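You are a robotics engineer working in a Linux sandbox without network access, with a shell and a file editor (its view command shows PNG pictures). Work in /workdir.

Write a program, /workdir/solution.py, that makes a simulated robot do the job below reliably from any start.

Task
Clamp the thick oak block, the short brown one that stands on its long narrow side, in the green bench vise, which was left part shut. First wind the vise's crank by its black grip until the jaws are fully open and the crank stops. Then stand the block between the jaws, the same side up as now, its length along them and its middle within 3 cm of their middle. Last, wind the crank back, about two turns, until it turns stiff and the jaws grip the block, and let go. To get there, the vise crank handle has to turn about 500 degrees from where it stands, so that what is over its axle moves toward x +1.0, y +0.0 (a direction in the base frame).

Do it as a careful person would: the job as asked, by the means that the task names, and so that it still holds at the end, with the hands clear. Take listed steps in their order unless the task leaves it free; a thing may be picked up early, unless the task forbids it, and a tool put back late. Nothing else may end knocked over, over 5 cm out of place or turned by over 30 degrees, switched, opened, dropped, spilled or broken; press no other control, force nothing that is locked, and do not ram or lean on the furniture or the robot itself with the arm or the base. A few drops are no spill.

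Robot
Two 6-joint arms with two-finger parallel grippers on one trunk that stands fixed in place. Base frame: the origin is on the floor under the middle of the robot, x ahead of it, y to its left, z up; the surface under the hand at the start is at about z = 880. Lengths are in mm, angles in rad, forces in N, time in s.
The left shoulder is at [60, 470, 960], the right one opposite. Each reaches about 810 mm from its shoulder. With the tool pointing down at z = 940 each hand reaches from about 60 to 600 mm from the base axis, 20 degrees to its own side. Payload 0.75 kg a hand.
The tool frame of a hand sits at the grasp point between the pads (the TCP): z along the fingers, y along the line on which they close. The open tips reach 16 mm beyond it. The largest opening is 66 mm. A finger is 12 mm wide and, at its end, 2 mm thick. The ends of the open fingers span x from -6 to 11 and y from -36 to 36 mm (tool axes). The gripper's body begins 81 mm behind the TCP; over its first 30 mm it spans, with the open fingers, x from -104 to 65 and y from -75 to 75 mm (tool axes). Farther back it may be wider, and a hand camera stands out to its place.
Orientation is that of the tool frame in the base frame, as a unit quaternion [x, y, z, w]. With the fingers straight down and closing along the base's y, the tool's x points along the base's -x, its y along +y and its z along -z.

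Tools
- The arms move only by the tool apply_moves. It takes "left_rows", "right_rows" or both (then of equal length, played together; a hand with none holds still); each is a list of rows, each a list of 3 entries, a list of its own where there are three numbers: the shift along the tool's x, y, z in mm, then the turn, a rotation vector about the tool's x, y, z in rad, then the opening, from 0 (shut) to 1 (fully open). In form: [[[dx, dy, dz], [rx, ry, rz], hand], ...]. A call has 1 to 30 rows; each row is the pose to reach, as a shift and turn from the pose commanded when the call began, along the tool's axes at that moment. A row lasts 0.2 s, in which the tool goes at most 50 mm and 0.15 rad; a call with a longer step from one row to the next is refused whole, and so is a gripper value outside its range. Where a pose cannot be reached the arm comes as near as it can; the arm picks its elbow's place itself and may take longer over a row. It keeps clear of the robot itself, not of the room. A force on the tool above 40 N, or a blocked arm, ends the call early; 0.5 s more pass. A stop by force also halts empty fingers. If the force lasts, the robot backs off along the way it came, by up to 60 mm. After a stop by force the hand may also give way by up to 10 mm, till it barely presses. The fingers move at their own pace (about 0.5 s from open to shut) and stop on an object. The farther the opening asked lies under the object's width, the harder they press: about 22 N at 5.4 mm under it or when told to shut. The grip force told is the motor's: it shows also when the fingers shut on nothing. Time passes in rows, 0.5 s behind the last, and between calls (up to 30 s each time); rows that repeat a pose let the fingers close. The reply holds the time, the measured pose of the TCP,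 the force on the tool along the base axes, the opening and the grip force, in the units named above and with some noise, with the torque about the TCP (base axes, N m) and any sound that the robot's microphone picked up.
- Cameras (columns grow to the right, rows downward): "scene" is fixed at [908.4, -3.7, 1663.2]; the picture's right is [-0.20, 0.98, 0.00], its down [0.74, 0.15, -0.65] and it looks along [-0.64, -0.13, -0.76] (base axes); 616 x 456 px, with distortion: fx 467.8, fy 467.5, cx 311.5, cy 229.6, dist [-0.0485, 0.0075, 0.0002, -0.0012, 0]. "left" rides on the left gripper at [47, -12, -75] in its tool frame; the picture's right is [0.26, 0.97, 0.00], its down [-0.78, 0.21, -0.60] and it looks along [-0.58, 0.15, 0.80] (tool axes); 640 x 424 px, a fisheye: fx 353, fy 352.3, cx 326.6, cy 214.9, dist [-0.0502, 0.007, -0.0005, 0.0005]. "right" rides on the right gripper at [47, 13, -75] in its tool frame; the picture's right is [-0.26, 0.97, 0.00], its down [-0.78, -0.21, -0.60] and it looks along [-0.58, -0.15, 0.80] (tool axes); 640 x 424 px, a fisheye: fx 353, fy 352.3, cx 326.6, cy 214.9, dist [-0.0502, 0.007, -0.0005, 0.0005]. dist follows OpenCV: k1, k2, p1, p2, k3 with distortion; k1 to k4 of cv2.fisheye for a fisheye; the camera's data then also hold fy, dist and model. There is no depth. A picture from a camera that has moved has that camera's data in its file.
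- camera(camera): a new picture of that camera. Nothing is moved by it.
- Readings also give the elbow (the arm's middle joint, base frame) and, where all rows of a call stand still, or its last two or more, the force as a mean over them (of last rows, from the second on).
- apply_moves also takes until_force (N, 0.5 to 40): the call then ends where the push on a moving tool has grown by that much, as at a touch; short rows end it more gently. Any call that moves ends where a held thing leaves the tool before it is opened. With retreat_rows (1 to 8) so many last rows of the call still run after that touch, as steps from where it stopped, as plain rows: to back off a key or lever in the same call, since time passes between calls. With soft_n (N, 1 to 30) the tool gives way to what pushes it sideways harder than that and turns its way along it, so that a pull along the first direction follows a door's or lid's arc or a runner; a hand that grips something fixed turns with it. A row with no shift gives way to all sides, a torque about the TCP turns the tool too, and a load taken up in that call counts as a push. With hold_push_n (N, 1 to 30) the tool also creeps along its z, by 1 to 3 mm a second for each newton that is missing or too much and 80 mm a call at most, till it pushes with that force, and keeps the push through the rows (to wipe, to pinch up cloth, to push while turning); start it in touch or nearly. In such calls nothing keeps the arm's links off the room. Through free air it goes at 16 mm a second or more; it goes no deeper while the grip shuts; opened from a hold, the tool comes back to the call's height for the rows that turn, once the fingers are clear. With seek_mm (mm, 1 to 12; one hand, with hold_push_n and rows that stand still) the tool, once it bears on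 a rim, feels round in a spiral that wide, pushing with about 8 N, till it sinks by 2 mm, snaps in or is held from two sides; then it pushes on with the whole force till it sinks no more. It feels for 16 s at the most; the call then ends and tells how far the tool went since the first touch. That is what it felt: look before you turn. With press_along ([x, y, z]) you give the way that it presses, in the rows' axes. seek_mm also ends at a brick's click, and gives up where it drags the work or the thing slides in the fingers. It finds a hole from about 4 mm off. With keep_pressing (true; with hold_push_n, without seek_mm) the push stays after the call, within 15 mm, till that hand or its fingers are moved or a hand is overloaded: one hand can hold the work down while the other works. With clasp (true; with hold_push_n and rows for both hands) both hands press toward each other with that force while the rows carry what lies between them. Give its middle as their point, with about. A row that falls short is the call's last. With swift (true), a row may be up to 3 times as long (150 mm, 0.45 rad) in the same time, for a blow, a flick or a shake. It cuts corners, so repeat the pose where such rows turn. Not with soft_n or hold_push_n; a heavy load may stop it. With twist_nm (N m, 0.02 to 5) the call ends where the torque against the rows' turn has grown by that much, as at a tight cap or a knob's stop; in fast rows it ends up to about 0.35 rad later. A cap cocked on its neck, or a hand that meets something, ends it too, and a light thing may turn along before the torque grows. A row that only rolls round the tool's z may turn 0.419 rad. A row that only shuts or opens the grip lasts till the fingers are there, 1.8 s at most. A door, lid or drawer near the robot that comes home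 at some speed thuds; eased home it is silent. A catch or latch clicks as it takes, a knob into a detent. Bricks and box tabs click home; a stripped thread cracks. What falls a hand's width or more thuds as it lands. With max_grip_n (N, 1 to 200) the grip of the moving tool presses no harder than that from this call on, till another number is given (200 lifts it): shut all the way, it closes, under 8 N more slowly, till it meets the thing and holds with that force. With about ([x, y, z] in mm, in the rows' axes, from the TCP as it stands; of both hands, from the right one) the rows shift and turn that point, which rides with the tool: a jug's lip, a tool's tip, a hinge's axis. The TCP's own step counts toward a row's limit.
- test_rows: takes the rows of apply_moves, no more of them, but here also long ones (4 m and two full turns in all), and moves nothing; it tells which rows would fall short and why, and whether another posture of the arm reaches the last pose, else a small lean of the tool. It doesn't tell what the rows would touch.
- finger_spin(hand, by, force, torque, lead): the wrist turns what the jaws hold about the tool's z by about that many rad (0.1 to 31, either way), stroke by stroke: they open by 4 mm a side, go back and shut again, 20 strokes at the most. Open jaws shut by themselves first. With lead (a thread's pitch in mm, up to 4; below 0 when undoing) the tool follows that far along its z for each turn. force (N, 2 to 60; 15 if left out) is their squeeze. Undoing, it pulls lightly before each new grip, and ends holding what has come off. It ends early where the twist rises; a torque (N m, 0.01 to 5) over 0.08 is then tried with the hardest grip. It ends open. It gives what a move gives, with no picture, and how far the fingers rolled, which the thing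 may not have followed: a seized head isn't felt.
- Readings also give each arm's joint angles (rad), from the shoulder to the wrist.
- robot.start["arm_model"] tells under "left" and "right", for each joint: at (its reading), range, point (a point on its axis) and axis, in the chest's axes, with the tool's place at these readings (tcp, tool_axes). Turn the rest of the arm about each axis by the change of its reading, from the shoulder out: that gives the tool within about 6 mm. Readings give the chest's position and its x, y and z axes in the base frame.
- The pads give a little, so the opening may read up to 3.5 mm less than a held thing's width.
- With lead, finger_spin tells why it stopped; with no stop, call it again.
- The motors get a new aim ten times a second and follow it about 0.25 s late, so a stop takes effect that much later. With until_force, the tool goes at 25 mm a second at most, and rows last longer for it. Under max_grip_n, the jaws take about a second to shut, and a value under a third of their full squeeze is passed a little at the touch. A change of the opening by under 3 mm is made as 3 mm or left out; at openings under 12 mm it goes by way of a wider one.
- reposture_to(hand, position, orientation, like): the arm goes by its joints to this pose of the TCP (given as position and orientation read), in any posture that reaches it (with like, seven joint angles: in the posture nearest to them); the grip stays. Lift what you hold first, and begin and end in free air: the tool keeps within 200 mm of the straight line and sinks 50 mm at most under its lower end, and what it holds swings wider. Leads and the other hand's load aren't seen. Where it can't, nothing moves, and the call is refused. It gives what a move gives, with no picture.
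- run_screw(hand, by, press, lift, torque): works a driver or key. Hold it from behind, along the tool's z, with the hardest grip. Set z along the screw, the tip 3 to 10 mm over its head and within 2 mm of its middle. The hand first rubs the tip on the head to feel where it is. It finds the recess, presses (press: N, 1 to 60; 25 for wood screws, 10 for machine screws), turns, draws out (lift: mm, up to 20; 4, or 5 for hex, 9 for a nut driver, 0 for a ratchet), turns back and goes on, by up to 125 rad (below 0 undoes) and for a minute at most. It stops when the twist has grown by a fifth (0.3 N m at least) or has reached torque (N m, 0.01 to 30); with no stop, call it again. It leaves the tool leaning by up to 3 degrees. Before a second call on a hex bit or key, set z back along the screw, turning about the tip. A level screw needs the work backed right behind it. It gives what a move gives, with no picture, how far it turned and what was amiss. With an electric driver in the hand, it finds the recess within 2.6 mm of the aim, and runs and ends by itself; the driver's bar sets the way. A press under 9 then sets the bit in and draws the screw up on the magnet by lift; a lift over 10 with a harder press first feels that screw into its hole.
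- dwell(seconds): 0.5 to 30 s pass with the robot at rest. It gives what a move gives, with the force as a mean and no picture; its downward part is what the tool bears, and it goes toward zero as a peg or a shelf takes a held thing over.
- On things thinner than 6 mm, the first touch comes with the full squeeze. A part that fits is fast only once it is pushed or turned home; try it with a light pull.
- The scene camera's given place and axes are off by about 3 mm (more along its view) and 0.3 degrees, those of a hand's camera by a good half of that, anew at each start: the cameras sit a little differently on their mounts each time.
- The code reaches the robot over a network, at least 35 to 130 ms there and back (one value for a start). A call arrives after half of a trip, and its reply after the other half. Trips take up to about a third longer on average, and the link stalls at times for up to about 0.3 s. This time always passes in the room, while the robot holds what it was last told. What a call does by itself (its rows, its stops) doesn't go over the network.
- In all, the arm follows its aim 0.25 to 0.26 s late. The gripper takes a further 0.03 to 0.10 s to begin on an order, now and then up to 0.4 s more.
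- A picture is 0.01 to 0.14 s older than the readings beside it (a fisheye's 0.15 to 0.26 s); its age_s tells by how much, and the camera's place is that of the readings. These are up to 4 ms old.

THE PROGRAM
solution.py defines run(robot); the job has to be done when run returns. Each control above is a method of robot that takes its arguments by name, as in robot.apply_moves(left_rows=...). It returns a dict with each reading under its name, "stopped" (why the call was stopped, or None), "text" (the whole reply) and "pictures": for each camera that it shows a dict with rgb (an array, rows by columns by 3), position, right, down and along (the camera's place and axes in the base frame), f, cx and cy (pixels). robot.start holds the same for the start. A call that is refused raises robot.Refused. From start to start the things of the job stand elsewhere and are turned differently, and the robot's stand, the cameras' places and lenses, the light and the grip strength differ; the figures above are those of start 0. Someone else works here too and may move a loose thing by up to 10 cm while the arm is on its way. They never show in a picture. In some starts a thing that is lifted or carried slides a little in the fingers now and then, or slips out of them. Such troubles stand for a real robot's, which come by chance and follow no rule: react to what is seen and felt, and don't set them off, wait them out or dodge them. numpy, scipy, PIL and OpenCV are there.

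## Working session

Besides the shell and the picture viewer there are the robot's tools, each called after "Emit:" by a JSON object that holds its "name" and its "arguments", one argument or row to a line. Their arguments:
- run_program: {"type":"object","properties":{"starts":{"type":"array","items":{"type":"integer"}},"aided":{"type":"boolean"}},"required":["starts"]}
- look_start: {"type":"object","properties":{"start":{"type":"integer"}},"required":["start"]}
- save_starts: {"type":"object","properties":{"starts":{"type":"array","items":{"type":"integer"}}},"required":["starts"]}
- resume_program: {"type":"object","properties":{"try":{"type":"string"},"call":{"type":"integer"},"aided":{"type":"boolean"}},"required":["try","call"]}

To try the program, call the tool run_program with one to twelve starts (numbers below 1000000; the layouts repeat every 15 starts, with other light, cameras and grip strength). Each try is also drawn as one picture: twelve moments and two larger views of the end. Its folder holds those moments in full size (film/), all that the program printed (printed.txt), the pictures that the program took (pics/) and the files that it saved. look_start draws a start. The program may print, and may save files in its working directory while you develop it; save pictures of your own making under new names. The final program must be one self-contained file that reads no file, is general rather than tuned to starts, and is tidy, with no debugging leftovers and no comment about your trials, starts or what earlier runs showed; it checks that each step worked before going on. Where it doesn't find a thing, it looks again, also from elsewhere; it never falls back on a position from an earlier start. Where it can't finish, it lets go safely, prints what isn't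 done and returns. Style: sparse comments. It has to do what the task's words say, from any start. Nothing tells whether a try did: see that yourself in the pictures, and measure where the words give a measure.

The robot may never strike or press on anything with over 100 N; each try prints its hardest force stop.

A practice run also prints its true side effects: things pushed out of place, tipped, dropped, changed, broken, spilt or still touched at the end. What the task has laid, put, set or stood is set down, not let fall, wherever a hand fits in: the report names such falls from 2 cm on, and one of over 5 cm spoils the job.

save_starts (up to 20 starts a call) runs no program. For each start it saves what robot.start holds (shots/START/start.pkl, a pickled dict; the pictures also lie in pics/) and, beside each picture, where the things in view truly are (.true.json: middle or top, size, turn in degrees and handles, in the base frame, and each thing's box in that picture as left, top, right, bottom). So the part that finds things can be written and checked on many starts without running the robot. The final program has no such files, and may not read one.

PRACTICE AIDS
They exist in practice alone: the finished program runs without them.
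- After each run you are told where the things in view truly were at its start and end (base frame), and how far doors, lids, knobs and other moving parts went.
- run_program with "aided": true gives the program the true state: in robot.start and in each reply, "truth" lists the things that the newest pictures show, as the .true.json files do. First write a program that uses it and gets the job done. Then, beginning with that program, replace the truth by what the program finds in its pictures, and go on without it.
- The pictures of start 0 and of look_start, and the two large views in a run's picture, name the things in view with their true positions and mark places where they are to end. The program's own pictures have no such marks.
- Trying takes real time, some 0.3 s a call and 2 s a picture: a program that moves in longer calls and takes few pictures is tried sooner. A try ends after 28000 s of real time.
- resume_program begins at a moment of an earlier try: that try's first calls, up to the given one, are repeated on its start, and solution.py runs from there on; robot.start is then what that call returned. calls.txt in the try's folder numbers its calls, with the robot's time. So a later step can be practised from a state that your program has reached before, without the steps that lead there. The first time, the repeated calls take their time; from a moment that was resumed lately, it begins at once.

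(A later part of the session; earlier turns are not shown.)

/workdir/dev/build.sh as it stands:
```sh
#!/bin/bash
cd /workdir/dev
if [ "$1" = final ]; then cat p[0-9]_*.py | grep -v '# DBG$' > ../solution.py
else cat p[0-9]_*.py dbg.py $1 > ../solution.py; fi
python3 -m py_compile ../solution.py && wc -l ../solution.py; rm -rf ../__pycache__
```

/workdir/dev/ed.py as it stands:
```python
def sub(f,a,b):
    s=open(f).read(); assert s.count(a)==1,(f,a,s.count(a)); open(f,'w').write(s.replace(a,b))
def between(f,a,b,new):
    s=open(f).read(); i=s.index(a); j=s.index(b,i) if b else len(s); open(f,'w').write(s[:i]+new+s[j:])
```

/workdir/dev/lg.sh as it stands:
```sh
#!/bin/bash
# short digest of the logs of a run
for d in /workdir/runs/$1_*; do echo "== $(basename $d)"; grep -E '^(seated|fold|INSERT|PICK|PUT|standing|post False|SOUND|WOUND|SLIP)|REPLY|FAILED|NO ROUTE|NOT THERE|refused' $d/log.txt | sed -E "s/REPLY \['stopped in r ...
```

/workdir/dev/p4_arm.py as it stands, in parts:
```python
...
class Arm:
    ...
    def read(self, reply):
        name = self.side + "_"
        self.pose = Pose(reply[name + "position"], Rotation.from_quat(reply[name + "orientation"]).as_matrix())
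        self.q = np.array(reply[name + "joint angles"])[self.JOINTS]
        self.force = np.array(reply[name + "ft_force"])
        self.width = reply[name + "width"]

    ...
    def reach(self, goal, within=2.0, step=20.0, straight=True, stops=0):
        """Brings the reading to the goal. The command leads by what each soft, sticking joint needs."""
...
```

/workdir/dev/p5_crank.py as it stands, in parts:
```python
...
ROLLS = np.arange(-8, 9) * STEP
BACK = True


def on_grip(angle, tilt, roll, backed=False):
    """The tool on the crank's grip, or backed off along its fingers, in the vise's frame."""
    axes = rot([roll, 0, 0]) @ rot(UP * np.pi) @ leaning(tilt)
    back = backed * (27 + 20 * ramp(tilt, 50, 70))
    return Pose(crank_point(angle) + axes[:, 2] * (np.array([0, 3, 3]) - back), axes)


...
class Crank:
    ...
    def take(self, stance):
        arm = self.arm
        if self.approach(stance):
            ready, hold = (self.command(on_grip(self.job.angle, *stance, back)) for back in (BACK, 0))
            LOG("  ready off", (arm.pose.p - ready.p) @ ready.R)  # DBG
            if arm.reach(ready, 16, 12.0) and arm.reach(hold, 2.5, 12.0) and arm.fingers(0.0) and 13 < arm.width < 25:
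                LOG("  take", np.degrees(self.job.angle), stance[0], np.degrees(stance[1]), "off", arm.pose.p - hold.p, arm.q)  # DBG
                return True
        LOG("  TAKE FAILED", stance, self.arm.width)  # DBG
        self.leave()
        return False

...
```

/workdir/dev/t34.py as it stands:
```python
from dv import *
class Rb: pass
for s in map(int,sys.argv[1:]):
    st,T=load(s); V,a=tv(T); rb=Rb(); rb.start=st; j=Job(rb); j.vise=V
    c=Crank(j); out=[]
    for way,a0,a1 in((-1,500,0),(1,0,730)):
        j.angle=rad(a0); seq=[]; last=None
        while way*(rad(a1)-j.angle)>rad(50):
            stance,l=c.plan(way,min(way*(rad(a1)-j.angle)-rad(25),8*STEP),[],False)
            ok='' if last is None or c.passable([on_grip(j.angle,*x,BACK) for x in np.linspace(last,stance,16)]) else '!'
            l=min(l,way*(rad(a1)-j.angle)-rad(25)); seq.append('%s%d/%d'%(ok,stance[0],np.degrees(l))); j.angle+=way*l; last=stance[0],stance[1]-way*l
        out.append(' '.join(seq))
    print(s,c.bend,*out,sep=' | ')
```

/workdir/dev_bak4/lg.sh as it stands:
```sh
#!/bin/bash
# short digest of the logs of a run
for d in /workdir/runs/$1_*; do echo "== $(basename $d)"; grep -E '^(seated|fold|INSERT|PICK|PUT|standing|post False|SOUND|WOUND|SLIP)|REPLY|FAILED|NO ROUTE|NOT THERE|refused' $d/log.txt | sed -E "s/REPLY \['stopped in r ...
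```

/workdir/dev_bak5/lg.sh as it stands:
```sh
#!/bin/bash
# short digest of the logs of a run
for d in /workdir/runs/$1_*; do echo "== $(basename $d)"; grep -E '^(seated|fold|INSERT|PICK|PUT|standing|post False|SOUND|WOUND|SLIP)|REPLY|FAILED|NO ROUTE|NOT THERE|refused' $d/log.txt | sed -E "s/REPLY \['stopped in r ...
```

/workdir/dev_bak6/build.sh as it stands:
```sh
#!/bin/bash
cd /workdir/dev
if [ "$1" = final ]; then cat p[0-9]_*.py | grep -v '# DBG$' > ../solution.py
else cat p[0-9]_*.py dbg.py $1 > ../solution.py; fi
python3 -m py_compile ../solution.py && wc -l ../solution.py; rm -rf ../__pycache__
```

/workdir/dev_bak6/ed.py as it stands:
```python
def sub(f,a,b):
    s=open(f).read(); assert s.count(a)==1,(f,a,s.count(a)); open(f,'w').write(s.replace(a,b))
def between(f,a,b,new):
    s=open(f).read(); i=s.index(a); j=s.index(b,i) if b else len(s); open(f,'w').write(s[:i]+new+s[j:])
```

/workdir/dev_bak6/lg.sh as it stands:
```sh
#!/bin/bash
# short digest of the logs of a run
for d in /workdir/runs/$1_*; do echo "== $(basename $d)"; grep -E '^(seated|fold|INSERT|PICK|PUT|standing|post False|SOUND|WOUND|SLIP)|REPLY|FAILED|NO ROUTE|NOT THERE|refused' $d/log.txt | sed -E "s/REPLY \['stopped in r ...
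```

```bash
cd /workdir/dev; python3 - <<'E'
from ed import sub
s=open('p5_crank.py').read()
s=s.replace('BACK = True\n','')
s=s.replace('on_grip(self.job.angle, *stance, back)) for back in (BACK, 0))','on_grip(self.job.angle, *stance, backed)) for backed in (True, False))')
s=s.replace(', BACK)',', backed=True)')
s=s.replace('arm.reach(ready, 16, 12.0)','arm.reach(ready, 13, 12.0)')
open('p5_crank.py','w').write(s)
E
grep -n -E 'BACK|backed' p5_crank.py | cut -c1-150; sed -i 's/\*x,BACK/*x,True/' t34.py; ./build.sh
```

```text
8:def on_grip(angle, tilt, roll, backed=False):
9:    """The tool on the crank's grip, or backed off along its fingers, in the vise's frame."""
11:    back = backed * (27 + 20 * ramp(tilt, 50, 70))
58:                backed = self.comfort(a * STEP, on_grip(a * STEP, TILTS[t], ROLLS[r], backed=True), bend)[0]
59:                ease[t, a, r] = min(ease[t, a, r], backed + 0.04)
120:        near = on_grip(self.job.angle, *stance, backed=True)
131:            for pose in on_grip(self.job.angle, *stance, backed=True), self.standoff(stance):
137:        path = [on_grip(job.angle, *s, backed=True) for s in np.linspace(self.stance or stance, stance, 16)]
145:            went = arm.reach(self.command(on_grip(job.angle, *stance, backed=True)), 5)
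155:            ready, hold = (self.command(on_grip(self.job.angle, *stance, backed)) for backed in (True, False))
216:                self.arm.reach(self.command(on_grip(job.angle, *self.stance, backed=True)), 6)
1554 ../solution.py
```

Emit:
{"name": "run_program", "arguments": {
  "starts": [68,78,65,62]
}}

```text
start 68: the program ran to its end; ended at 623 s after 370 calls; force stops 7, the hardest at 40 N; side effects: none; picture: runs/032_start68/film.png
truly, at the start (base frame, mm): vise crank handle middle [358.0, -159.0, 925.0], turned to 500.0 degrees (shut 0.0, open 2880.0); oak corner block middle [534.0, -333.0, 922.0], turned 0.0 degrees; vise jaws top [370.0, -303.0, 960.0], turned 180.0 degrees; vise sliding jaw middle [370.0, -275.0, 960.0], slid to 8.3 (shut 0.0, open 48.0)
truly, at the end (base frame, mm): vise crank handle middle [364.0, -163.0, 958.0], turned to 739.1 degrees (shut 0.0, open 2880.0); oak corner block middle [367.0, -301.0, 1003.0], turned 0.0 degrees; vise sliding jaw middle [370.0, -279.0, 960.0], slid to 12.3 (shut 0.0, open 48.0); wood glue bottle middle [370.0, -770.0, 962.0], turned 160.0 degrees
truly, parts that move: vise crank handle turns from 0 (shut) to 2880 (open) degrees: 500 at the start, -0 to 739.2 on the way, 739.1 at the end; vise sliding jaw slides from 0 (shut) to 48 (open) mm: 8.3 at the start, 0 to 12.3 on the way, 12.3 at the end
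The block is clamped in the vise.

start 78: the program ran to its end; ended at 489 s after 282 calls; force stops 2, the hardest at 40 N; side effects: none; picture: runs/032_start78/film.png
truly, at the start (base frame, mm): vise crank handle middle [358.0, -159.0, 925.0], turned to 500.0 degrees (shut 0.0, open 2880.0); oak corner block middle [517.0, -362.0, 922.0], turned 0.0 degrees; vise jaws top [370.0, -303.0, 960.0], turned 180.0 degrees; vise sliding jaw middle [370.0, -275.0, 960.0], slid to 8.3 (shut 0.0, open 48.0); cedar shim middle [670.0, -460.0, 883.0], turned -2.0 degrees; cedar shim middle [670.0, -510.0, 883.0], turned 3.0 degrees
truly, at the end (base frame, mm): vise crank handle middle [364.0, -163.0, 958.0], turned to 737.7 degrees (shut 0.0, open 2880.0); oak corner block middle [364.0, -301.0, 1003.0], turned 0.0 degrees; vise sliding jaw middle [370.0, -279.0, 960.0], slid to 12.3 (shut 0.0, open 48.0); wood glue bottle middle [370.0, -770.0, 962.0], turned 160.0 degrees
truly, parts that move: vise crank handle turns from 0 (shut) to 2880 (open) degrees: 500 at the start, -0 to 737.8 on the way, 737.7 at the end; vise sliding jaw slides from 0 (shut) to 48 (open) mm: 8.3 at the start, 0 to 12.3 on the way, 12.3 at the end
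The block is clamped in the vise.

start 65: the program ran to its end; ended at 496 s after 289 calls; force stops 3, the hardest at 40 N; side effects: none; picture: runs/032_start65/film.png
truly, at the start (base frame, mm): vise crank handle middle [358.0, -109.0, 925.0], turned to 500.0 degrees (shut 0.0, open 2880.0); oak corner block middle [674.0, -245.0, 922.0], turned 0.0 degrees; vise jaws top [370.0, -253.0, 960.0], turned 180.0 degrees; vise sliding jaw middle [370.0, -225.0, 960.0], slid to 8.3 (shut 0.0, open 48.0)
truly, at the end (base frame, mm): vise crank handle middle [363.0, -113.0, 958.0], turned to 739.9 degrees (shut 0.0, open 2880.0); oak corner block middle [371.0, -251.0, 1003.0], turned 0.0 degrees; vise sliding jaw middle [370.0, -229.0, 960.0], slid to 12.3 (shut 0.0, open 48.0); wood glue bottle middle [370.0, -720.0, 962.0], turned 160.0 degrees
truly, parts that move: vise crank handle turns from 0 (shut) to 2880 (open) degrees: 500 at the start, -0 to 739.9 on the way, 739.9 at the end; vise sliding jaw slides from 0 (shut) to 48 (open) mm: 8.3 at the start, 0 to 12.3 on the way, 12.3 at the end
The block is clamped in the vise.

start 62: the program ran to its end; ended at 448 s after 267 calls; force stops 1, the hardest at 40 N; side effects: none; picture: runs/032_start62/film.png
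truly, at the start (base frame, mm): vise crank handle middle [358.0, -59.0, 925.0], turned to 500.0 degrees (shut 0.0, open 2880.0); oak corner block middle [710.0, -237.0, 922.0], turned 0.0 degrees; vise jaws top [370.0, -203.0, 960.0], turned 180.0 degrees; vise sliding jaw middle [370.0, -175.0, 960.0], slid to 8.3 (shut 0.0, open 48.0)
truly, at the end (base frame, mm): vise crank handle middle [363.0, -63.0, 958.0], turned to 740.8 degrees (shut 0.0, open 2880.0); oak corner block middle [370.0, -201.0, 1003.0], turned 0.0 degrees; wood glue bottle middle [370.0, -670.0, 962.0], turned 160.0 degrees; vise sliding jaw middle [370.0, -179.0, 960.0], slid to 12.3 (shut 0.0, open 48.0); masking tape roll middle [310.0, -810.0, 898.0], turned 0.0 degrees
truly, parts that move: vise crank handle turns from 0 (shut) to 2880 (open) degrees: 500 at the start, -0 to 740.9 on the way, 740.8 at the end; vise sliding jaw slides from 0 (shut) to 48 (open) mm: 8.3 at the start, 0 to 12.3 on the way, 12.3 at the end
The block is clamped in the vise.
```

```bash
cd /workdir/dev; ./lg.sh 032; for d in ../runs/032*; do grep 'ready off' $d/log.txt | sed 's/  ready off //' | tr '\n' ' '; echo; done; grep -B4 -A1 -E 'REPLY|TAKE' ../runs/032_start68/log.txt | cut -c1-130 | sed -E "s/REPLY \['stopped in row [0-9]+ \([a-z]+ hand\): (the force on the tool passed its limit)?/STOP/; s/\(the readings.*//; s/np.float64//g; s/true None//" | head -70; tail -22 ../runs/032_start78/log.txt | cut -c1-120
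```

```text
== 032_start62
left STOP at 40 N |WOUND -0.07|seated [0.  0.9 0.6]|standing left 0.41 109 [-0.2  0.3  0. ]|WOUND 740.68|standing left 0.32 71 [-1.4  1.7  0.1]|standing scene 0.44 38 [-0.5  5.7  0.6]|
== 032_start65
WOUND 0.17|seated [2.4 0.3 0.3]|standing left 0.46 107 [-1.7  0.1 -0.2]|left STOP at 40 N |left STOP at 40 N |left STOP at 40 N |WOUND 740.1|standing left 0.42 67 [-3.   1.7 -0.2]|
== 032_start68
WOUND -0.24|seated [-1.4 -2.2 -1. ]|standing left 0.53 129 [ 0.6  3.4 -1.2]|left STOP at 40 N |left STOP at 40 N |left STOP at 40 N |left STOP at 40 N |left STOP at 40 N |  TAKE FAILED (70, (-1.0248452364236265)) 65.9|  TAKE FAILED (80, (-0.4630370098189811)) 65.9|left STOP at 40 N |left STOP at 40 N |WOUND 739.01|standing left 0.58 58 [2.7 5.6 1.3]|
== 032_start78
left STOP at 40 N |WOUND -0.34|seated [-5.  -2.6  2.8]|standing left 0.53 130 [ 4.1  3.3 -1.2]|left STOP at 40 N |WOUND 737.31|standing left 0.45 60 [4.7 2.6 0.8]|
[ 2.3 -3.2  1.3] [19.8 -5.5  6.2] [ 3.9 -0.6  2.3] [ 1.6 -3.9 -2.1] [ 17.7 -11.8   4.2] [1.1 2.4 1.6] [7.9 0.3 2.8] [ 7.3 -1.3 -0.5] [6.  7.2 1.1] [9.6 2.5 2.8] [ 8.  -2.7  0.8] [10.2  9.3 -3.3] 
[ 1.2 -1.5 -0.5] [-0.7 -6.2  1.5] [ 3.7 -9.8 -0.4] [10.  -4.4  0.5] [ 20.1 -17.6   2.5] [-1.9  1.   2.5] [ 6.  -3.9 -1.3] [ 1.3 -2.2  0. ] [-4.  -2.9 -0.3] [-0.9 -0.  -1.7] [ 5.5 -3.5  3.8] [-6.  -7.2  0.4] [ 15.1 -17.1   0.1] [-2.3  1.3 -4.1] 
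[ 1.4 -1.8 -2.6] [-2.3 -8.   2.1] [  1.2 -12.5  -0.6] [14.9 -3.6 -0.2] [ 17.7 -10.2   1.1] [ 17.3 -11.2   4.2] [ 2.9 -2.9  0.7] [ 4.   3.7 -0. ] [ 4.7 -0.7  0.4] [ 5.9 -1.2  0.1] [-1.3 -1.6  0.5] [-6.6 -2.9  0.8] [-3.1 -6.3 -2.9] [7.7 4.2 2.4] [-5.7 -5.1 -5.3] [-6.8 -4.5  3.1] [ 13.5 -19.6   0.2] [1.2 3.8 2.8] [ 10.9 -13.2   5.2] [-2.2 -1.7  1.3] [-4.   2.3  0.4] 
[ 3.  -1.6 -1.3] [-9.2 -5.6 -0.6] [ 12.3 -29.6   1. ] [15.8 -3.7  0.2] [ 24.8 -13.5   3.6] [-1.7  1.6  2.2] [ 6.9 -6.4  1.7] [ 1.2  4.7 -3.6] [-5.6  1.6 -2.1] [-5.6 -4.2 -0.6] [-1.1 -8.4 -1.4] [-5.4  1.9 -3.1] [-4.4  1.2 -1.6] 
  ready off [ 5.9 -1.2  0.1]
  take 227.0 70 -10.79 off [ 1.1 -1.5 -1.3] [ 0.8  0.9  1.1 -1.5 -0.6  1. ]
    sent 247 done 228.8 lead 18.2 push -2 F 11 [ 6.7 -7.4 -3.3] 15.8 [-10.1  -1.5 -25.6] 17.73 [ 2.8 -0.7 -2.4] None
    sent 267 done 247.5 lead 19.5 push 7 F 23 [ 12.6 -15.3 -12.2] 15.8 [ -5.3  -0.2 -44.2] 32.0 [ 2.6 -0.5 -1.1] None
left STOP at 40 N 
    sent 287 done 254.4 lead 32.6 push 2 F 2 [-1.3 -0.7 -1.5] 16.0 [0. 0. 0.] 32.0 [ 2.1 -0.2 -0.6] None
--
  sight 31 m 0.50 n 163 grip 16.64 ang 261.0 (was 261.4)  err [8.8 3.6 1.7] [ 0.3 -0.   1.7]
  ready off [-1.3 -1.6  0.5]
  take 261.0 70 -36.37 off [-0.  -1.6  1.4] [ 0.8  0.9  1.2 -1.3 -0.5  0.5]
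    sent 281 done 261.8 lead 19.2 push 10 F 39 [ 22.1 -28.7 -13.2] 16.3 [  3.7   1.2 -27.1] 21.4 [ 2.   0.9 -0.3] None
left STOP at 40 N 
    sent 301 done 262.9 lead 38.1 push 1 F 3 [-2.9  0.2 -0.5] 16.5 [0. 0. 0.] 32.0 [ 2.   1.1 -0.2] None
  sight 32 m 0.50 n 170 grip 17.92 ang 271.3 (was 262.9)  err [8.5 3.1 1.3] [0.3 0.1 1.6]
  sight 33 m 0.44 n 222 grip 28.44 ang 273.2 (was 271.3)  err [ 8.4  2.9 -0.7] [-0.5  1.8  1.1]
  ready off [-6.6 -2.9  0.8]
  take 273.23 80 -1.31 off [-1.7 -1.8 -0.4] [ 0.8  1.   1.  -1.5 -0.8  1.2]
left STOP at 40 N 
    sent 293 done 278.7 lead 14.6 push 1 F 2 [-1.3 -1.3 -1.6] 18.2 [0. 0. 0.] 15.08 [ 0.6  0.7 -0.1] None
--
  sight 35 m 0.59 n 124 grip 19.68 ang 283.8 (was 284.1)  err [8.9 0.9 4. ] [-0.3  0.3  1.6]
  ready off [-3.1 -6.3 -2.9]
  take 283.77 80 30.88 off [-0.4 -1.4 -0.7] [ 0.8  1.   0.9 -1.5 -0.9  1.9]
    sent 304 done 293.2 lead 10.5 push 14 F 35 [ 24.7 -24.3  -5. ] 19.6 [  5.7   0.4 -13.3] 10.26 [-0.8  0.2 -0.3] None
left STOP at 40 N 
    sent 324 done 306.1 lead 17.7 push -11 F 23 [-17.3  15.3   1.2] 19.6 [0. 0. 0.] 24.15 [-0.6  0.2 -0.5] None
--
    sent 635 done 622.9 lead 11.7 push 8 F 14 [ 4.9 -9.7 -8.4] 17.3 [  0.1   0.8 -28.8] 25.74 [ 0.9  0.5 -0.1] None
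    sent 655 done 643.7 lead 10.8 push 16 F 26 [ 13.9 -17.5 -12.9] 17.5 [  5.5   0.7 -39.6] 32.0 [0.9 0.5 0.2] None
  sight 40 m 0.43 n 200 grip 22.08 ang 641.5 (was 643.7)  err [ 7.6  5.4 -0.5] [0.8 0.4 1.8]
  ready off [ 13.5 -19.6   0.2]
left STOP at 40 N 
  TAKE FAILED (70, (-1.0248452364236265)) 65.9
  sight 41 m 0.40 n 149 grip 13.70 ang 623.8 (was 641.5)  err [11.4  0.1 -1.2] [-0.   1.2  1.1]
  TAKE FAILED (80, (-0.4630370098189811)) 65.9
  sight 42 m 0.46 n 169 grip 17.87 ang 622.9 (was 623.8)  err [12.2 -3.   1.3] [-0.4  0.4  1.3]
  sight 43 m 0.41 n 213 grip 26.62 ang 623.6 (was 622.9)  err [8.4 2.1 1.1] [-0.4  1.   1. ]
  ready off [1.2 3.8 2.8]
  take 623.58 80 6.21 off [-2.1 -0.9 -1.7] [ 0.8  1.   0.9 -1.5 -0.8  1.4]
    sent 644 done 626.6 lead 17.0 push 9 F 36 [ 24.3 -23.7 -11. ] 17.5 [  2.7   1.1 -23.2] 18.29 [ 1.   0.7 -0.3] None
left STOP at 40 N 
    sent 664 done 631.6 lead 32.0 push -1 F 10 [-9.3  3.7  1.3] 17.5 [0. 0. 0.] 32.0 [ 0.8  1.1 -0.2] None
--
  sight 45 m 0.45 n 173 grip 19.81 ang 643.4 (was 644.2)  err [ 8.1  5.1 -0.4] [0.7 0.8 1.8]
  ready off [ 10.9 -13.2   5.2]
  take 643.38 70 -59.18 off [-1.  -1.   0.1] [ 0.9  0.8  1.2 -1.  -0.4 -0.2]
    sent 663 done 650.0 lead 13.4 push 13 F 37 [ 21.5 -29.   -6.4] 18.1 [  7.6   0.7 -16.9] 13.26 [-0.3  0.3 -0.2] None
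left STOP at 40 N 
    sent 683 done 656.0 lead 27.4 push -1 F 7 [-3.9  5.6 -0.3] 18.2 [0. 0. 0.] 32.0 [-0.1  0.6 -0.1] None
  take 697.21 80 23.93 off [-0.4 -0.2 -3.7] [ 0.8  0.7  1.2 -1.5 -0.8  1.7]
    sent 700 done 697.2 lead 3.0 push 17 F 27 [ 18.8 -18.7   0.2] 18.4 [ 3.7  0.2 -1.7] 0.0 [-0.   0.1 -0.2] None
    sent 703 done 699.1 lead 4.1 push 17 F 28 [ 18.6 -20.6  -0.8] 18.0 [ 5.1  0.2 -2. ] 0.0 [-0.1  0.1 -0.3] None
    sent 706 done 702.1 lead 4.2 push 18 F 30 [ 19.5 -23.3   0.6] 18.0 [ 5.3  0.  -1.9] 0.0 [-0.   0.  -0.4] None
    sent 709 done 705.1 lead 4.1 push 18 F 30 [ 19.4 -23.    0.1] 18.0 [ 5.4  0.2 -1.3] 0.0 [-0.   0.1 -0.2] None
    sent 712 done 708.6 lead 3.6 push 18 F 31 [ 18.5 -24.9   0.5] 18.0 [ 4.7  0.  -1.4] 0.0 [-0.1 -0.  -0.5] None
    sent 715 done 712.1 lead 3.1 push 17 F 30 [ 18.1 -24.3   1.6] 18.0 [ 4.1  0.3 -0.8] 0.0 [-0.   0.1 -0.5] None
    sent 718 done 716.1 lead 2.1 push 16 F 25 [ 16.  -18.9   1.2] 18.0 [ 2.8 -0.  -0.2] 0.0 [ 0.   0.  -0.4] None
    sent 721 done 718.8 lead 2.4 push 14 F 23 [ 14.7 -17.2   1.3] 18.0 [ 3.3 -0.2 -0.6] 0.0 [ 0.1 -0.1 -0.7] None
    sent 724 done 721.4 lead 2.8 push 9 F 15 [  9.3 -12.3  -0.5] 18.0 [3.8 0.2 0.1] 0.0 [ 0.1 -0.  -0.5] None
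    sent 727 done 724.2 lead 3.0 push 14 F 23 [ 14.  -18.    0.2] 18.0 [ 4.  -0.2 -0. ] 0.0 [ 0.1 -0.2 -0.7] None
    sent 730 done 726.8 lead 3.4 push 13 F 21 [ 13.1 -16.7   0.4] 18.0 [4.5 0.3 0.4] 0.0 [ 0.1  0.  -0.6] None
    sent 733 done 729.2 lead 4.0 push 16 F 29 [ 16.9 -23.   -0.2] 18.0 [ 5.3 -0.2  0.6] 0.0 [ 0.2 -0.2 -0.7] None
    sent 736 done 730.9 lead 5.3 push 14 F 27 [ 14.8 -22.    0.6] 18.0 [7.  0.4 1.3] 0.0 [ 0.2  0.1 -0.7] None
    sent 739 done 733.1 lead 6.1 push 18 F 33 [ 19.1 -26.5   0. ] 18.0 [8.1 0.3 1.7] 0.0 [ 0.2  0.2 -0.6] None
    sent 742 done 735.4 lead 6.8 push 19 F 38 [ 20.3 -31.6   0.4] 18.0 [8.9 0.1 2.4] 0.0 [ 0.2  0.1 -0.5] None
    sent 745 done 736.9 lead 8.3 push 19 F 35 [ 20.4 -28.4   0.1] 18.0 [10.9  0.3  2.9] 0.0 [ 0.3  0.2 -0.8] None
  sight 33 m 0.58 n 120 grip 18.61 ang 737.3 (was 736.9) true None err [-2.8  2.   5.1] [-0.9  1.9 -0.1]
WOUND 737.31
  align 34 left m 0.58 n 81 ang 737 [-6.6 -1.   9.4] [-1.   1.8  0.1]
standing left 0.45 60 [4.7 2.6 0.8]
reposture [ 0.5  0.   1.8 -0.7  0.2  0.4] [ 0.5  0.1  1.8 -0.8  0.2  0.4] None
```

Emit:
{"name": "run_program", "arguments": {
  "starts": [64,66,67,69,70,71,72,73,74,75,76,77]
}}

```text
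start 64: the program ran to its end; ended at 519 s after 292 calls; force stops 0; side effects: none; picture: runs/033_start64/film.png
truly, at the start (base frame, mm): vise crank handle middle [295.0, 211.0, 925.0], turned to 500.0 degrees (shut 0.0, open 2880.0); oak corner block middle [560.0, 267.0, 922.0], turned 45.0 degrees; vise jaws top [405.0, 118.0, 960.0], turned -135.0 degrees; vise sliding jaw middle [385.0, 138.0, 960.0], slid to 8.3 (shut 0.0, open 48.0)
truly, at the end (base frame, mm): vise crank handle middle [301.0, 212.0, 958.0], turned to 742.8 degrees (shut 0.0, open 2880.0); oak corner block middle [404.0, 119.0, 1003.0], turned 45.0 degrees; vise sliding jaw middle [388.0, 135.0, 960.0], slid to 12.4 (shut 0.0, open 48.0)
truly, parts that move: vise crank handle turns from 0 (shut) to 2880 (open) degrees: 500 at the start, -0 to 742.8 on the way, 742.8 at the end; vise sliding jaw slides from 0 (shut) to 48 (open) mm: 8.3 at the start, 0 to 12.4 on the way, 12.4 at the end
The block is clamped in the vise.

start 66: the program ran to its end; ended at 471 s after 276 calls; force stops 1, the hardest at 40 N; side effects: none; picture: runs/033_start66/film.png
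truly, at the start (base frame, mm): vise crank handle middle [358.0, -59.0, 925.0], turned to 500.0 degrees (shut 0.0, open 2880.0); oak corner block middle [673.0, -257.0, 922.0], turned 0.0 degrees; vise jaws top [370.0, -203.0, 960.0], turned 180.0 degrees; vise sliding jaw middle [370.0, -175.0, 960.0], slid to 8.3 (shut 0.0, open 48.0)
truly, at the end (base frame, mm): vise crank handle middle [364.0, -63.0, 958.0], turned to 739.4 degrees (shut 0.0, open 2880.0); oak corner block middle [369.0, -201.0, 1003.0], turned 0.0 degrees; wood glue bottle middle [370.0, -670.0, 962.0], turned 160.0 degrees; vise sliding jaw middle [370.0, -179.0, 960.0], slid to 12.3 (shut 0.0, open 48.0); masking tape roll middle [310.0, -810.0, 898.0], turned 0.0 degrees
truly, parts that move: vise crank handle turns from 0 (shut) to 2880 (open) degrees: 500 at the start, -0 to 739.4 on the way, 739.4 at the end; vise sliding jaw slides from 0 (shut) to 48 (open) mm: 8.3 at the start, 0 to 12.3 on the way, 12.3 at the end
The block is clamped in the vise.

start 67: the program ran to its end; ended at 480 s after 279 calls; force stops 1, the hardest at 40 N; side effects: none; picture: runs/033_start67/film.png
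truly, at the start (base frame, mm): vise crank handle middle [358.0, -59.0, 925.0], turned to 500.0 degrees (shut 0.0, open 2880.0); oak corner block middle [602.0, -231.0, 922.0], turned 0.0 degrees; vise jaws top [370.0, -203.0, 960.0], turned 180.0 degrees; vise sliding jaw middle [370.0, -175.0, 960.0], slid to 8.3 (shut 0.0, open 48.0)
truly, at the end (base frame, mm): vise crank handle middle [363.0, -63.0, 958.0], turned to 741.0 degrees (shut 0.0, open 2880.0); oak corner block middle [367.0, -201.0, 1003.0], turned 0.0 degrees; wood glue bottle middle [370.0, -670.0, 962.0], turned 160.0 degrees; vise sliding jaw middle [370.0, -179.0, 960.0], slid to 12.3 (shut 0.0, open 48.0); masking tape roll middle [310.0, -810.0, 898.0], turned 0.0 degrees
truly, parts that move: vise crank handle turns from 0 (shut) to 2880 (open) degrees: 500 at the start, -0 to 741 on the way, 741 at the end; vise sliding jaw slides from 0 (shut) to 48 (open) mm: 8.3 at the start, 0 to 12.3 on the way, 12.3 at the end
The block is clamped in the vise.

start 69: the program ran to its end; ended at 446 s after 251 calls; force stops 2, the hardest at 40 N; side effects: vise block was dropped, not set down; oak corner block was let fall 7 cm into its place; picture: runs/033_start69/film.png
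truly, at the start (base frame, mm): vise crank handle middle [358.0, -59.0, 925.0], turned to 500.0 degrees (shut 0.0, open 2880.0); oak corner block middle [638.0, -211.0, 922.0], turned 0.0 degrees; vise jaws top [370.0, -203.0, 960.0], turned 180.0 degrees; vise sliding jaw middle [370.0, -175.0, 960.0], slid to 8.3 (shut 0.0, open 48.0)
truly, at the end (base frame, mm): vise crank handle middle [363.0, -63.0, 958.0], turned to 740.9 degrees (shut 0.0, open 2880.0); oak corner block middle [372.0, -201.0, 1003.0], turned 0.0 degrees; wood glue bottle middle [370.0, -670.0, 962.0], turned 160.0 degrees; vise sliding jaw middle [370.0, -179.0, 960.0], slid to 12.3 (shut 0.0, open 48.0); masking tape roll middle [310.0, -810.0, 898.0], turned 0.0 degrees
truly, parts that move: vise crank handle turns from 0 (shut) to 2880 (open) degrees: 500 at the start, -0 to 740.9 on the way, 740.9 at the end; vise sliding jaw slides from 0 (shut) to 48 (open) mm: 8.3 at the start, 0 to 12.3 on the way, 12.3 at the end
The block is clamped in the vise.

start 70: the program ran to its end; ended at 480 s after 274 calls; force stops 1, the hardest at 40 N; side effects: none; picture: runs/033_start70/film.png
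truly, at the start (base frame, mm): vise crank handle middle [408.0, -9.0, 925.0], turned to 500.0 degrees (shut 0.0, open 2880.0); oak corner block middle [663.0, -176.0, 922.0], turned 0.0 degrees; vise jaws top [420.0, -153.0, 960.0], turned 180.0 degrees; vise sliding jaw middle [420.0, -125.0, 960.0], slid to 8.3 (shut 0.0, open 48.0)
truly, at the end (base frame, mm): vise crank handle middle [413.0, -13.0, 958.0], turned to 740.8 degrees (shut 0.0, open 2880.0); oak corner block middle [417.0, -151.0, 1003.0], turned 0.0 degrees; wood glue bottle middle [420.0, -620.0, 962.0], turned 160.0 degrees; masking tape roll middle [360.0, -760.0, 898.0], turned 0.0 degrees; vise sliding jaw middle [420.0, -129.0, 960.0], slid to 12.3 (shut 0.0, open 48.0)
truly, parts that move: vise crank handle turns from 0 (shut) to 2880 (open) degrees: 500 at the start, -0 to 741 on the way, 740.8 at the end; vise sliding jaw slides from 0 (shut) to 48 (open) mm: 8.3 at the start, 0 to 12.3 on the way, 12.3 at the end
The block is clamped in the vise.

start 71: the program ran to its end; ended at 490 s after 277 calls; force stops 0; side effects: none; picture: runs/033_start71/film.png
truly, at the start (base frame, mm): vise crank handle middle [295.0, 211.0, 925.0], turned to 500.0 degrees (shut 0.0, open 2880.0); oak corner block middle [602.0, 257.0, 922.0], turned 45.0 degrees; vise sliding jaw middle [385.0, 138.0, 960.0], slid to 8.3 (shut 0.0, open 48.0)
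truly, at the end (base frame, mm): vise crank handle middle [301.0, 212.0, 958.0], turned to 741.8 degrees (shut 0.0, open 2880.0); oak corner block middle [402.0, 118.0, 1003.0], turned 45.0 degrees; vise sliding jaw middle [388.0, 135.0, 960.0], slid to 12.4 (shut 0.0, open 48.0)
truly, parts that move: vise crank handle turns from 0 (shut) to 2880 (open) degrees: 500 at the start, -0 to 741.9 on the way, 741.8 at the end; vise sliding jaw slides from 0 (shut) to 48 (open) mm: 8.3 at the start, 0 to 12.4 on the way, 12.4 at the end
The block is clamped in the vise.

start 72: the program ran to its end; ended at 547 s after 327 calls; force stops 1, the hardest at 40 N; side effects: none; picture: runs/033_start72/film.png
truly, at the start (base frame, mm): vise crank handle middle [408.0, -59.0, 925.0], turned to 500.0 degrees (shut 0.0, open 2880.0); oak corner block middle [664.0, -274.0, 922.0], turned 0.0 degrees; vise jaws top [420.0, -203.0, 960.0], turned 180.0 degrees; vise sliding jaw middle [420.0, -175.0, 960.0], slid to 8.3 (shut 0.0, open 48.0)
truly, at the end (base frame, mm): vise crank handle middle [413.0, -63.0, 958.0], turned to 740.1 degrees (shut 0.0, open 2880.0); oak corner block middle [416.0, -201.0, 1003.0], turned 0.0 degrees; wood glue bottle middle [420.0, -670.0, 962.0], turned 160.0 degrees; vise sliding jaw middle [420.0, -179.0, 960.0], slid to 12.3 (shut 0.0, open 48.0); masking tape roll middle [360.0, -810.0, 898.0], turned 0.0 degrees
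truly, parts that move: vise crank handle turns from 0 (shut) to 2880 (open) degrees: 500 at the start, -0 to 740.1 on the way, 740.1 at the end; vise sliding jaw slides from 0 (shut) to 48 (open) mm: 8.3 at the start, 0 to 12.3 on the way, 12.3 at the end
The block is clamped in the vise.

start 73: the program ran to its end; ended at 473 s after 273 calls; force stops 1, the hardest at 40 N; side effects: none; picture: runs/033_start73/film.png
truly, at the start (base frame, mm): vise crank handle middle [358.0, -59.0, 925.0], turned to 500.0 degrees (shut 0.0, open 2880.0); oak corner block middle [714.0, -218.0, 922.0], turned 0.0 degrees; vise jaws top [370.0, -203.0, 960.0], turned 180.0 degrees; vise sliding jaw middle [370.0, -175.0, 960.0], slid to 8.3 (shut 0.0, open 48.0)
truly, at the end (base frame, mm): vise crank handle middle [363.0, -63.0, 958.0], turned to 740.2 degrees (shut 0.0, open 2880.0); oak corner block middle [370.0, -201.0, 1003.0], turned 0.0 degrees; wood glue bottle middle [370.0, -670.0, 962.0], turned 160.0 degrees; vise sliding jaw middle [370.0, -179.0, 960.0], slid to 12.3 (shut 0.0, open 48.0); masking tape roll middle [310.0, -810.0, 898.0], turned 0.0 degrees
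truly, parts that move: vise crank handle turns from 0 (shut) to 2880 (open) degrees: 500 at the start, -0 to 740.2 on the way, 740.2 at the end; vise sliding jaw slides from 0 (shut) to 48 (open) mm: 8.3 at the start, 0 to 12.3 on the way, 12.3 at the end
The block is clamped in the vise.

start 74: the program ran to its end; ended at 485 s after 284 calls; force stops 0; side effects: none; picture: runs/033_start74/film.png
truly, at the start (base frame, mm): vise crank handle middle [366.0, 211.0, 925.0], turned to 500.0 degrees (shut 0.0, open 2880.0); oak corner block middle [668.0, 282.0, 922.0], turned 45.0 degrees; vise sliding jaw middle [456.0, 138.0, 960.0], slid to 8.3 (shut 0.0, open 48.0)
truly, at the end (base frame, mm): vise crank handle middle [372.0, 212.0, 958.0], turned to 743.1 degrees (shut 0.0, open 2880.0); oak corner block middle [475.0, 119.0, 1003.0], turned 45.0 degrees; vise sliding jaw middle [459.0, 135.0, 960.0], slid to 12.4 (shut 0.0, open 48.0)
truly, parts that move: vise crank handle turns from 0 (shut) to 2880 (open) degrees: 500 at the start, -0 to 743.1 on the way, 743.1 at the end; vise sliding jaw slides from 0 (shut) to 48 (open) mm: 8.3 at the start, 0 to 12.4 on the way, 12.4 at the end
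The block is clamped in the vise.

start 75: the program ran to its end; ended at 475 s after 272 calls; force stops 1, the hardest at 40 N; side effects: none; picture: runs/033_start75/film.png
truly, at the start (base frame, mm): vise crank handle middle [358.0, -59.0, 925.0], turned to 500.0 degrees (shut 0.0, open 2880.0); oak corner block middle [605.0, -222.0, 922.0], turned 0.0 degrees; vise jaws top [370.0, -203.0, 960.0], turned 180.0 degrees; vise sliding jaw middle [370.0, -175.0, 960.0], slid to 8.3 (shut 0.0, open 48.0)
truly, at the end (base frame, mm): vise crank handle middle [363.0, -63.0, 958.0], turned to 740.8 degrees (shut 0.0, open 2880.0); oak corner block middle [368.0, -201.0, 1003.0], turned 0.0 degrees; wood glue bottle middle [370.0, -670.0, 962.0], turned 160.0 degrees; vise sliding jaw middle [370.0, -179.0, 960.0], slid to 12.3 (shut 0.0, open 48.0); masking tape roll middle [310.0, -810.0, 898.0], turned 0.0 degrees
truly, parts that move: vise crank handle turns from 0 (shut) to 2880 (open) degrees: 500 at the start, -0 to 740.8 on the way, 740.8 at the end; vise sliding jaw slides from 0 (shut) to 48 (open) mm: 8.3 at the start, 0 to 12.3 on the way, 12.3 at the end
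The block is clamped in the vise.

start 76: the program ran to its end; ended at 514 s after 284 calls; force stops 0; side effects: none; picture: runs/033_start76/film.png
truly, at the start (base frame, mm): vise crank handle middle [295.0, 211.0, 925.0], turned to 500.0 degrees (shut 0.0, open 2880.0); oak corner block middle [670.0, 298.0, 922.0], turned 45.0 degrees; vise jaws top [405.0, 118.0, 960.0], turned -135.0 degrees; vise sliding jaw middle [385.0, 138.0, 960.0], slid to 8.3 (shut 0.0, open 48.0)
truly, at the end (base frame, mm): vise crank handle middle [301.0, 212.0, 958.0], turned to 742.1 degrees (shut 0.0, open 2880.0); oak corner block middle [404.0, 120.0, 1003.0], turned 45.0 degrees; vise sliding jaw middle [388.0, 135.0, 960.0], slid to 12.4 (shut 0.0, open 48.0)
truly, parts that move: vise crank handle turns from 0 (shut) to 2880 (open) degrees: 500 at the start, -0 to 742.3 on the way, 742.1 at the end; vise sliding jaw slides from 0 (shut) to 48 (open) mm: 8.3 at the start, 0 to 12.4 on the way, 12.4 at the end
The block is clamped in the vise.

start 77: the program ran to its end; ended at 475 s after 272 calls; force stops 1, the hardest at 40 N; side effects: none; picture: runs/033_start77/film.png
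truly, at the start (base frame, mm): vise crank handle middle [358.0, -59.0, 925.0], turned to 500.0 degrees (shut 0.0, open 2880.0); oak corner block middle [710.0, -237.0, 922.0], turned 0.0 degrees; vise jaws top [370.0, -203.0, 960.0], turned 180.0 degrees; vise sliding jaw middle [370.0, -175.0, 960.0], slid to 8.3 (shut 0.0, open 48.0)
truly, at the end (base frame, mm): vise crank handle middle [364.0, -63.0, 958.0], turned to 739.6 degrees (shut 0.0, open 2880.0); oak corner block middle [371.0, -201.0, 1003.0], turned 0.0 degrees; wood glue bottle middle [370.0, -670.0, 962.0], turned 160.0 degrees; vise sliding jaw middle [370.0, -179.0, 960.0], slid to 12.3 (shut 0.0, open 48.0); masking tape roll middle [310.0, -810.0, 898.0], turned 0.0 degrees
truly, parts that move: vise crank handle turns from 0 (shut) to 2880 (open) degrees: 500 at the start, -0 to 739.6 on the way, 739.6 at the end; vise sliding jaw slides from 0 (shut) to 48 (open) mm: 8.3 at the start, 0 to 12.3 on the way, 12.3 at the end
The block is clamped in the vise.
```

```bash
cd /workdir/dev; ./lg.sh 033
```

```text
== 033_start64
WOUND 1.41|seated [-1.6  3.7  2.1]|standing right 0.56 122 [-2.  -3.  -0.5]|left NO ROUTE [ 1.8  0.   2.1 -0.8  1.4  1.1] [-0.   0.6  2.3  1.2  1.8 -1.2]|  TAKE FAILED (20, (1.633280114894756)) 66.0|WOUND 742.92|standing left 0.52 84 [-1.1  8.8 -0.2]|
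== 033_start66
left STOP at 40 N |WOUND -0.6|seated [-0.3 -1.5  1.2]|standing left 0.43 108 [1.1 2.2 0.2]|WOUND 738.52|standing left 0.34 71 [-0.6  1.7  0.2]|
== 033_start67
WOUND 0.36|seated [-2.  -4.2 -0.1]|standing left 0.51 129 [ 1.2  5.1 -0.9]|left STOP at 40 N |WOUND 740.61|standing left 0.58 54 [1.9 6.2 1.8]|
== 033_start69
left STOP at 40 N |WOUND 0.04|right STOPthe held thing left the tool; the commanded pose is now the measured one']|INSERT FAILED 0.0|PUT BACK 0.0|standing left 0.53 97 [-5.6  5.6 -1. ]|left STOP at 40 N |WOUND 741.06|standing left 0.47 65 [-1.7  3.3  1.9]|
== 033_start70
WOUND 0.04|seated [-1.7 -3.2  0.5]|standing left 0.46 108 [ 2.2  3.4 -0.2]|left STOP at 40 N |WOUND 740.75|standing left 0.52 61 [3.8 4.6 0.7]|
== 033_start71
WOUND 0.13|seated [-3.5 -0.2  1.6]|standing right 0.52 128 [ 2.4 -2.7  0.5]|WOUND 741.61|standing left 0.46 84 [3.9 5.  1.6]|
== 033_start72
WOUND 0.25|right STOPthe held thing left the tool; the commanded pose is now the measured one']|PUT BACK 0.0|standing left 0.14 86 [-13.6  -7.6  -2.2]|standing scene 0.16 46 [13.8 -0.9  0.5]|standing scene 0.17 48 [13.7 -0.9  0.5]|standing right 0.21 93 [-1.9 16.4 -1.8]|seated [-3.2 -1.8  4. ]|standing left 0.51 108 [2.8 2.3 0.1]|left STOP at 40 N |WOUND 739.71|standing left 0.6 60 [ 2.7  6.9 -0. ]|
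== 033_start73
WOUND 0.08|seated [0.9 0.  0.9]|standing left 0.44 99 [-0.7  1.1  0.6]|left STOP at 40 N |WOUND 739.91|standing left 0.56 57 [0.2 3.7 2. ]|
== 033_start74
WOUND 1.19|fold [ 0.5  0.8  0.9 -0.9  1.4  1.5] [-36.4  18.4  48.5] [ 7.3 -5.7  1.5]|seated [ 1.5 -0.2  0.7]|standing right 0.5 107 [-1.7 -0.6 -0.7]|WOUND 742.93|standing left 0.54 83 [-0.8  9.1 -0.7]|
== 033_start75
WOUND -0.14|seated [-1.4 -0.5  0.2]|standing left 0.54 100 [ 0.2  1.4 -1. ]|left STOP at 40 N |WOUND 740.04|standing left 0.65 54 [1.2 6.1 1.5]|
== 033_start76
WOUND 0.87|seated [2.2 0.  0. ]|standing right 0.48 102 [-3.5 -0.9 -1.2]|WOUND 742.4|standing left 0.57 96 [-0.3  6.  -0.7]|
== 033_start77
WOUND 0.15|seated [1.4 0.2 1. ]|standing left 0.49 109 [-1.8 -0.2  0.5]|left STOP at 40 N |WOUND 739.56|standing left 0.52 63 [-0.5  2.3  2.1]|
```

```bash
cd /workdir/runs; for s in 69 72; do echo "=== $s"; awk '/^plan/,/^seated|WOUND 7/' 033_start$s/log.txt | grep -v -E '^    sent|^  (sight|take|ready|align)' | cut -c1-190 | sed -E "s/np.float64//g; s/true None( None)?//; s/ None$//" | head -44; done
```

```text
=== 69
plan merit,side,tilt,turn,lean,share,ease,gap 0.77 right 35.0 -1.57 0 0.4 0.46 25 0.49
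  block 9 right s 43.5 m 0.51 c 1.74 n 113 wood 1.00 [ 636.9 -210.9  918.5] [ 0.8  0.5 -0.4] 
  block 10 right s 30.8 m 0.49 c 0.54 n 84 wood 1.00 [ 636.5 -214.8  919.1] [ 0.4  0.5 -0.2] 
grasp off [ 0.3 -1.6  1.3] [ 636.5 -214.8  919.1] [ 0.5  0.7  1.1 -0.3  0.9  0.6] lead [ 1.6 -0.5 22.3]
post True [ 166.1  -80.9 1081.3] [ 1.6  0.4  1.1 -0.7  1.3  0.9]
carry [ 0.7 -0.3  2.6] [ 2.7 -0.1 25.8] [ 0.5  0.6  1.  -0.3  1.   0.6] [ -9.6  -4.8 -11.1] 37.7
carry [ 2.8 -0.1  0.3] [-4.  -2.9 22.6] [ 0.6  0.3  1.1 -0.4  1.3  0.7] [22.4 14.6  5. ] 37.7
carry [-2.  -0.8  1. ] [ 1.  -3.5 11.1] [ 1.  -0.1  1.6 -0.5  1.3  1. ] [ 9.3 16.5  5.5] 37.7
  held 11 left m 0.55 c 1.78 n 95 w 1.00 rel [ -4.8   1.5 189.8] [-1.1 -1.1  0.4]  sd [0.8 1.4 0.5] [0.5 0.7 0.4] moved [  0.3  -4.  -16.8]
  held 12 scene m 0.54 c 1.68 n 37 w 1.00 rel [ -3.2   3.9 190.3] [-1.2 -0.6  0.3]  sd [0.5 0.9 0.5] [0.5 0.6 0.3] moved [-2.4  1.6  0.5]
over 83.0 [ 4.1  5.  17. ]
right REPLY ['stopped in row 3 (right hand): the held thing left the tool; the commanded pose is now the measured one']
INSERT FAILED 0.0
PUT BACK 0.0
standing left 0.53 97 [-5.6  5.6 -1. ]
reposture [ 0.9  0.3  1.5 -1.2 -0.2  1.5] [ 0.9  0.3  1.5 -1.2 -0.2  1.5]
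left REPLY ['stopped in row 2 (left hand): the force on the tool passed its limit at 40 N (the readings are from after the stop); the commanded pose is now the measured one']
WOUND 741.06
=== 72
plan merit,side,tilt,turn,lean,share,ease,gap 0.77 right 35.0 1.57 0 0.4 0.47 25 0.49
  block 9 right s 41.8 m 0.50 c 1.71 n 111 wood 1.00 [ 666.9 -277.   920.9] [ -1.3   0.8 178.3] 
  block 10 right s 33.5 m 0.54 c 0.75 n 80 wood 1.00 [ 664.8 -271.4  922.2] [ -1.4  -0.1 179.1] 
  block 11 right s 29.7 m 0.48 c 0.52 n 83 wood 1.00 [ 670.5 -272.6  928.1] [ -5.8  -0.2 178.1] 
grasp off [-0.8  0.  -2.9] [ 670.5 -272.6  928.1] [ 0.4  0.6  1.1 -0.4  0.8  0.6] lead [ 0.4  0.3 25.5]
post True [ 212.9  -79.1 1078.8] [ 1.5  0.4  1.1 -0.7  1.2  0.8]
right REPLY ['stopped in row 2 (right hand): the held thing left the tool; the commanded pose is now the measured one']
carry [ 0.4 -0.3 13.2] [0. 0. 0.] [ 0.4  0.6  1.  -0.3  0.9  0.6] [-14.5  -5.8  -6.1] 0.0
PUT BACK 0.0
standing left 0.14 86 [-13.6  -7.6  -2.2]
standing scene 0.16 46 [13.8 -0.9  0.5]
standing scene 0.17 48 [13.7 -0.9  0.5]
standing right 0.21 93 [-1.9 16.4 -1.8]
  cand 16 scene c 2.21 m 0.47 n 68 [ 663.3 -273.7  921.9] 5.63 
  cand 16 scene c 2.16 m 0.47 n 68 [ 663.7 -273.7  922.7] 5.89 
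  cand 16 scene c 2.15 m 0.46 n 68 [ 662.7 -273.9  920.9] -174.65 
  cand 16 scene c 1.29 m 0.37 n 67 [ 513.5 -141.9  898.4] 179.38 
  cand 16 scene c 1.06 m 0.37 n 62 [ 511.4 -142.   897.7] 0.02 
  cand 16 scene c 0.80 m 0.28 n 73 [ 561.2 -170.   900.2] 89.95 
plan merit,side,tilt,turn,lean,share,ease,gap 0.76 right 35.0 -1.57 0 0.4 0.47 25 0.72
  block 17 right s 41.5 m 0.50 c 1.58 n 111 wood 1.00 [ 670.9 -275.5  920.9] [-0.5 -0.8  3.6] 
  block 18 right s 36.9 m 0.60 c 0.84 n 78 wood 1.00 [ 668.4 -269.7  921.4] [ 0.  -0.9  4.3] 
  block 19 right s 36.7 m 0.57 c 0.79 n 81 wood 1.00 [ 667.  -269.9  921.7] [ 0.1 -1.1  4.4] 
grasp off [-0.6  2.6 -1.5] [ 667.  -269.9  921.7] [ 0.4  0.6  1.1 -0.2  0.8  0.4] lead [-0.2 -1.8 -4.7]
post True [ 299.     9.2 1090.1] [ 1.1  0.1  1.6 -0.1  0.7 -0.1]
carry [ 0.2 -0.7 -2.1] [ 0.5  0.9 33.1] [ 0.4  0.6  1.  -0.2  0.9  0.4] [  4.7   2.3 -11.3] 37.4
carry [-0.1  0.9  0.2] [ 3.1  0.8 -5.6] [ 0.5  0.3  1.1 -0.3  1.2  0.5] [1.1 0.5 3.9] 37.4
carry [-1.5 -0.4  0.7] [ 0.1 -3.6 11.4] [ 0.9  0.   1.5 -0.5  1.3  0.9] [ 9.4 10.4  0.7] 37.4
  held 20 left m 0.57 c 1.96 n 104 w 1.00 rel [ -2.6   6.2 204. ] [1.  0.9 1.3]  sd [1.2 0.7 0.4] [0.4 1.3 0.6] moved [-4.8 -2.1 -2.3]
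  held 21 scene m 0.55 c 1.64 n 40 w 1.00 rel [ -1.1   6.9 204.1] [1.1 0.9 1.1]  sd [0.7 0.4 0.3] [0.3 0.8 0.5] moved [-0.7  1.6  0.1]
over 83.0 [3.2 8.1 3.1]
  reach off right [-3.4 -0.4  1.5] lead [1.5 1.2 4.2]
  held 22 left m 0.57 c 1.95 n 104 w 1.00 rel [ -1.2   3.3 207.4] [ 0.1 -0.7 -0.4]  sd [1.2 0.7 0.4] [0.3 1.1 0.5] moved [ 0.3 -1.2  0.4]
  held 23 scene m 0.55 c 1.61 n 40 w 1.00 rel [ -0.1   3.8 207.4] [ 0.1 -0.7 -0.4]  sd [0.6 0.4 0.3] [0.3 0.8 0.5] moved [-0.5  1.2  0.1]
over 83.0 [1.  4.  2.3]
  held 24 left m 0.65 c 1.98 n 102 w 1.00 rel [ -0.9   0.6 187.3] [ 0.5  0.1 -0.1]  sd [1.2 0.7 0.4] [0.3 1.  0.5] moved [ 1.2 -1.5  0.9]
  held 25 scene m 0.54 c 1.57 n 40 w 1.00 rel [  0.8   1.4 187.6] [ 0.6  0.2 -0.2]  sd [0.6 0.5 0.3] [0.3 0.7 0.5] moved [-0.8  1.7  0.3]
over 64.0 [1.2 1.9 1.8]
down 51.0 [ 0.1  1.2 -2.3] [ 2.  -0.7  1.6] [5.4 7.6 4.6]
down 38 [-0.1 -2.  -1. ] [ 1.4 -0.5 16.5] [  1.9   0.4 -12. ]
  held 26 left m 0.55 c 2.17 n 83 w 1.00 rel [ -1.9   0.1 146.8] [-0.6 -0.1 -0.3]  sd [1.5 0.8 0.5] [0.4 0.9 0.6] moved [-0.  -2.2 -1.5]
  held 27 scene m 0.57 c 1.59 n 35 w 1.00 rel [ -0.2   0.8 147.1] [-0.5 -0.  -0.3]  sd [0.8 0.5 0.4] [0.4 0.7 0.6] moved [-0.8  1.8  0.3]
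down 25 [-0.8 -0.2 -0.4] [ 0.2 -0.7  8.3] [11.3 12.   1.4]
down 15 [ 0.3  0.9 -2.7] [ 0.8 -0.2 17.2] [  2.4   0.9 -12.5]
```

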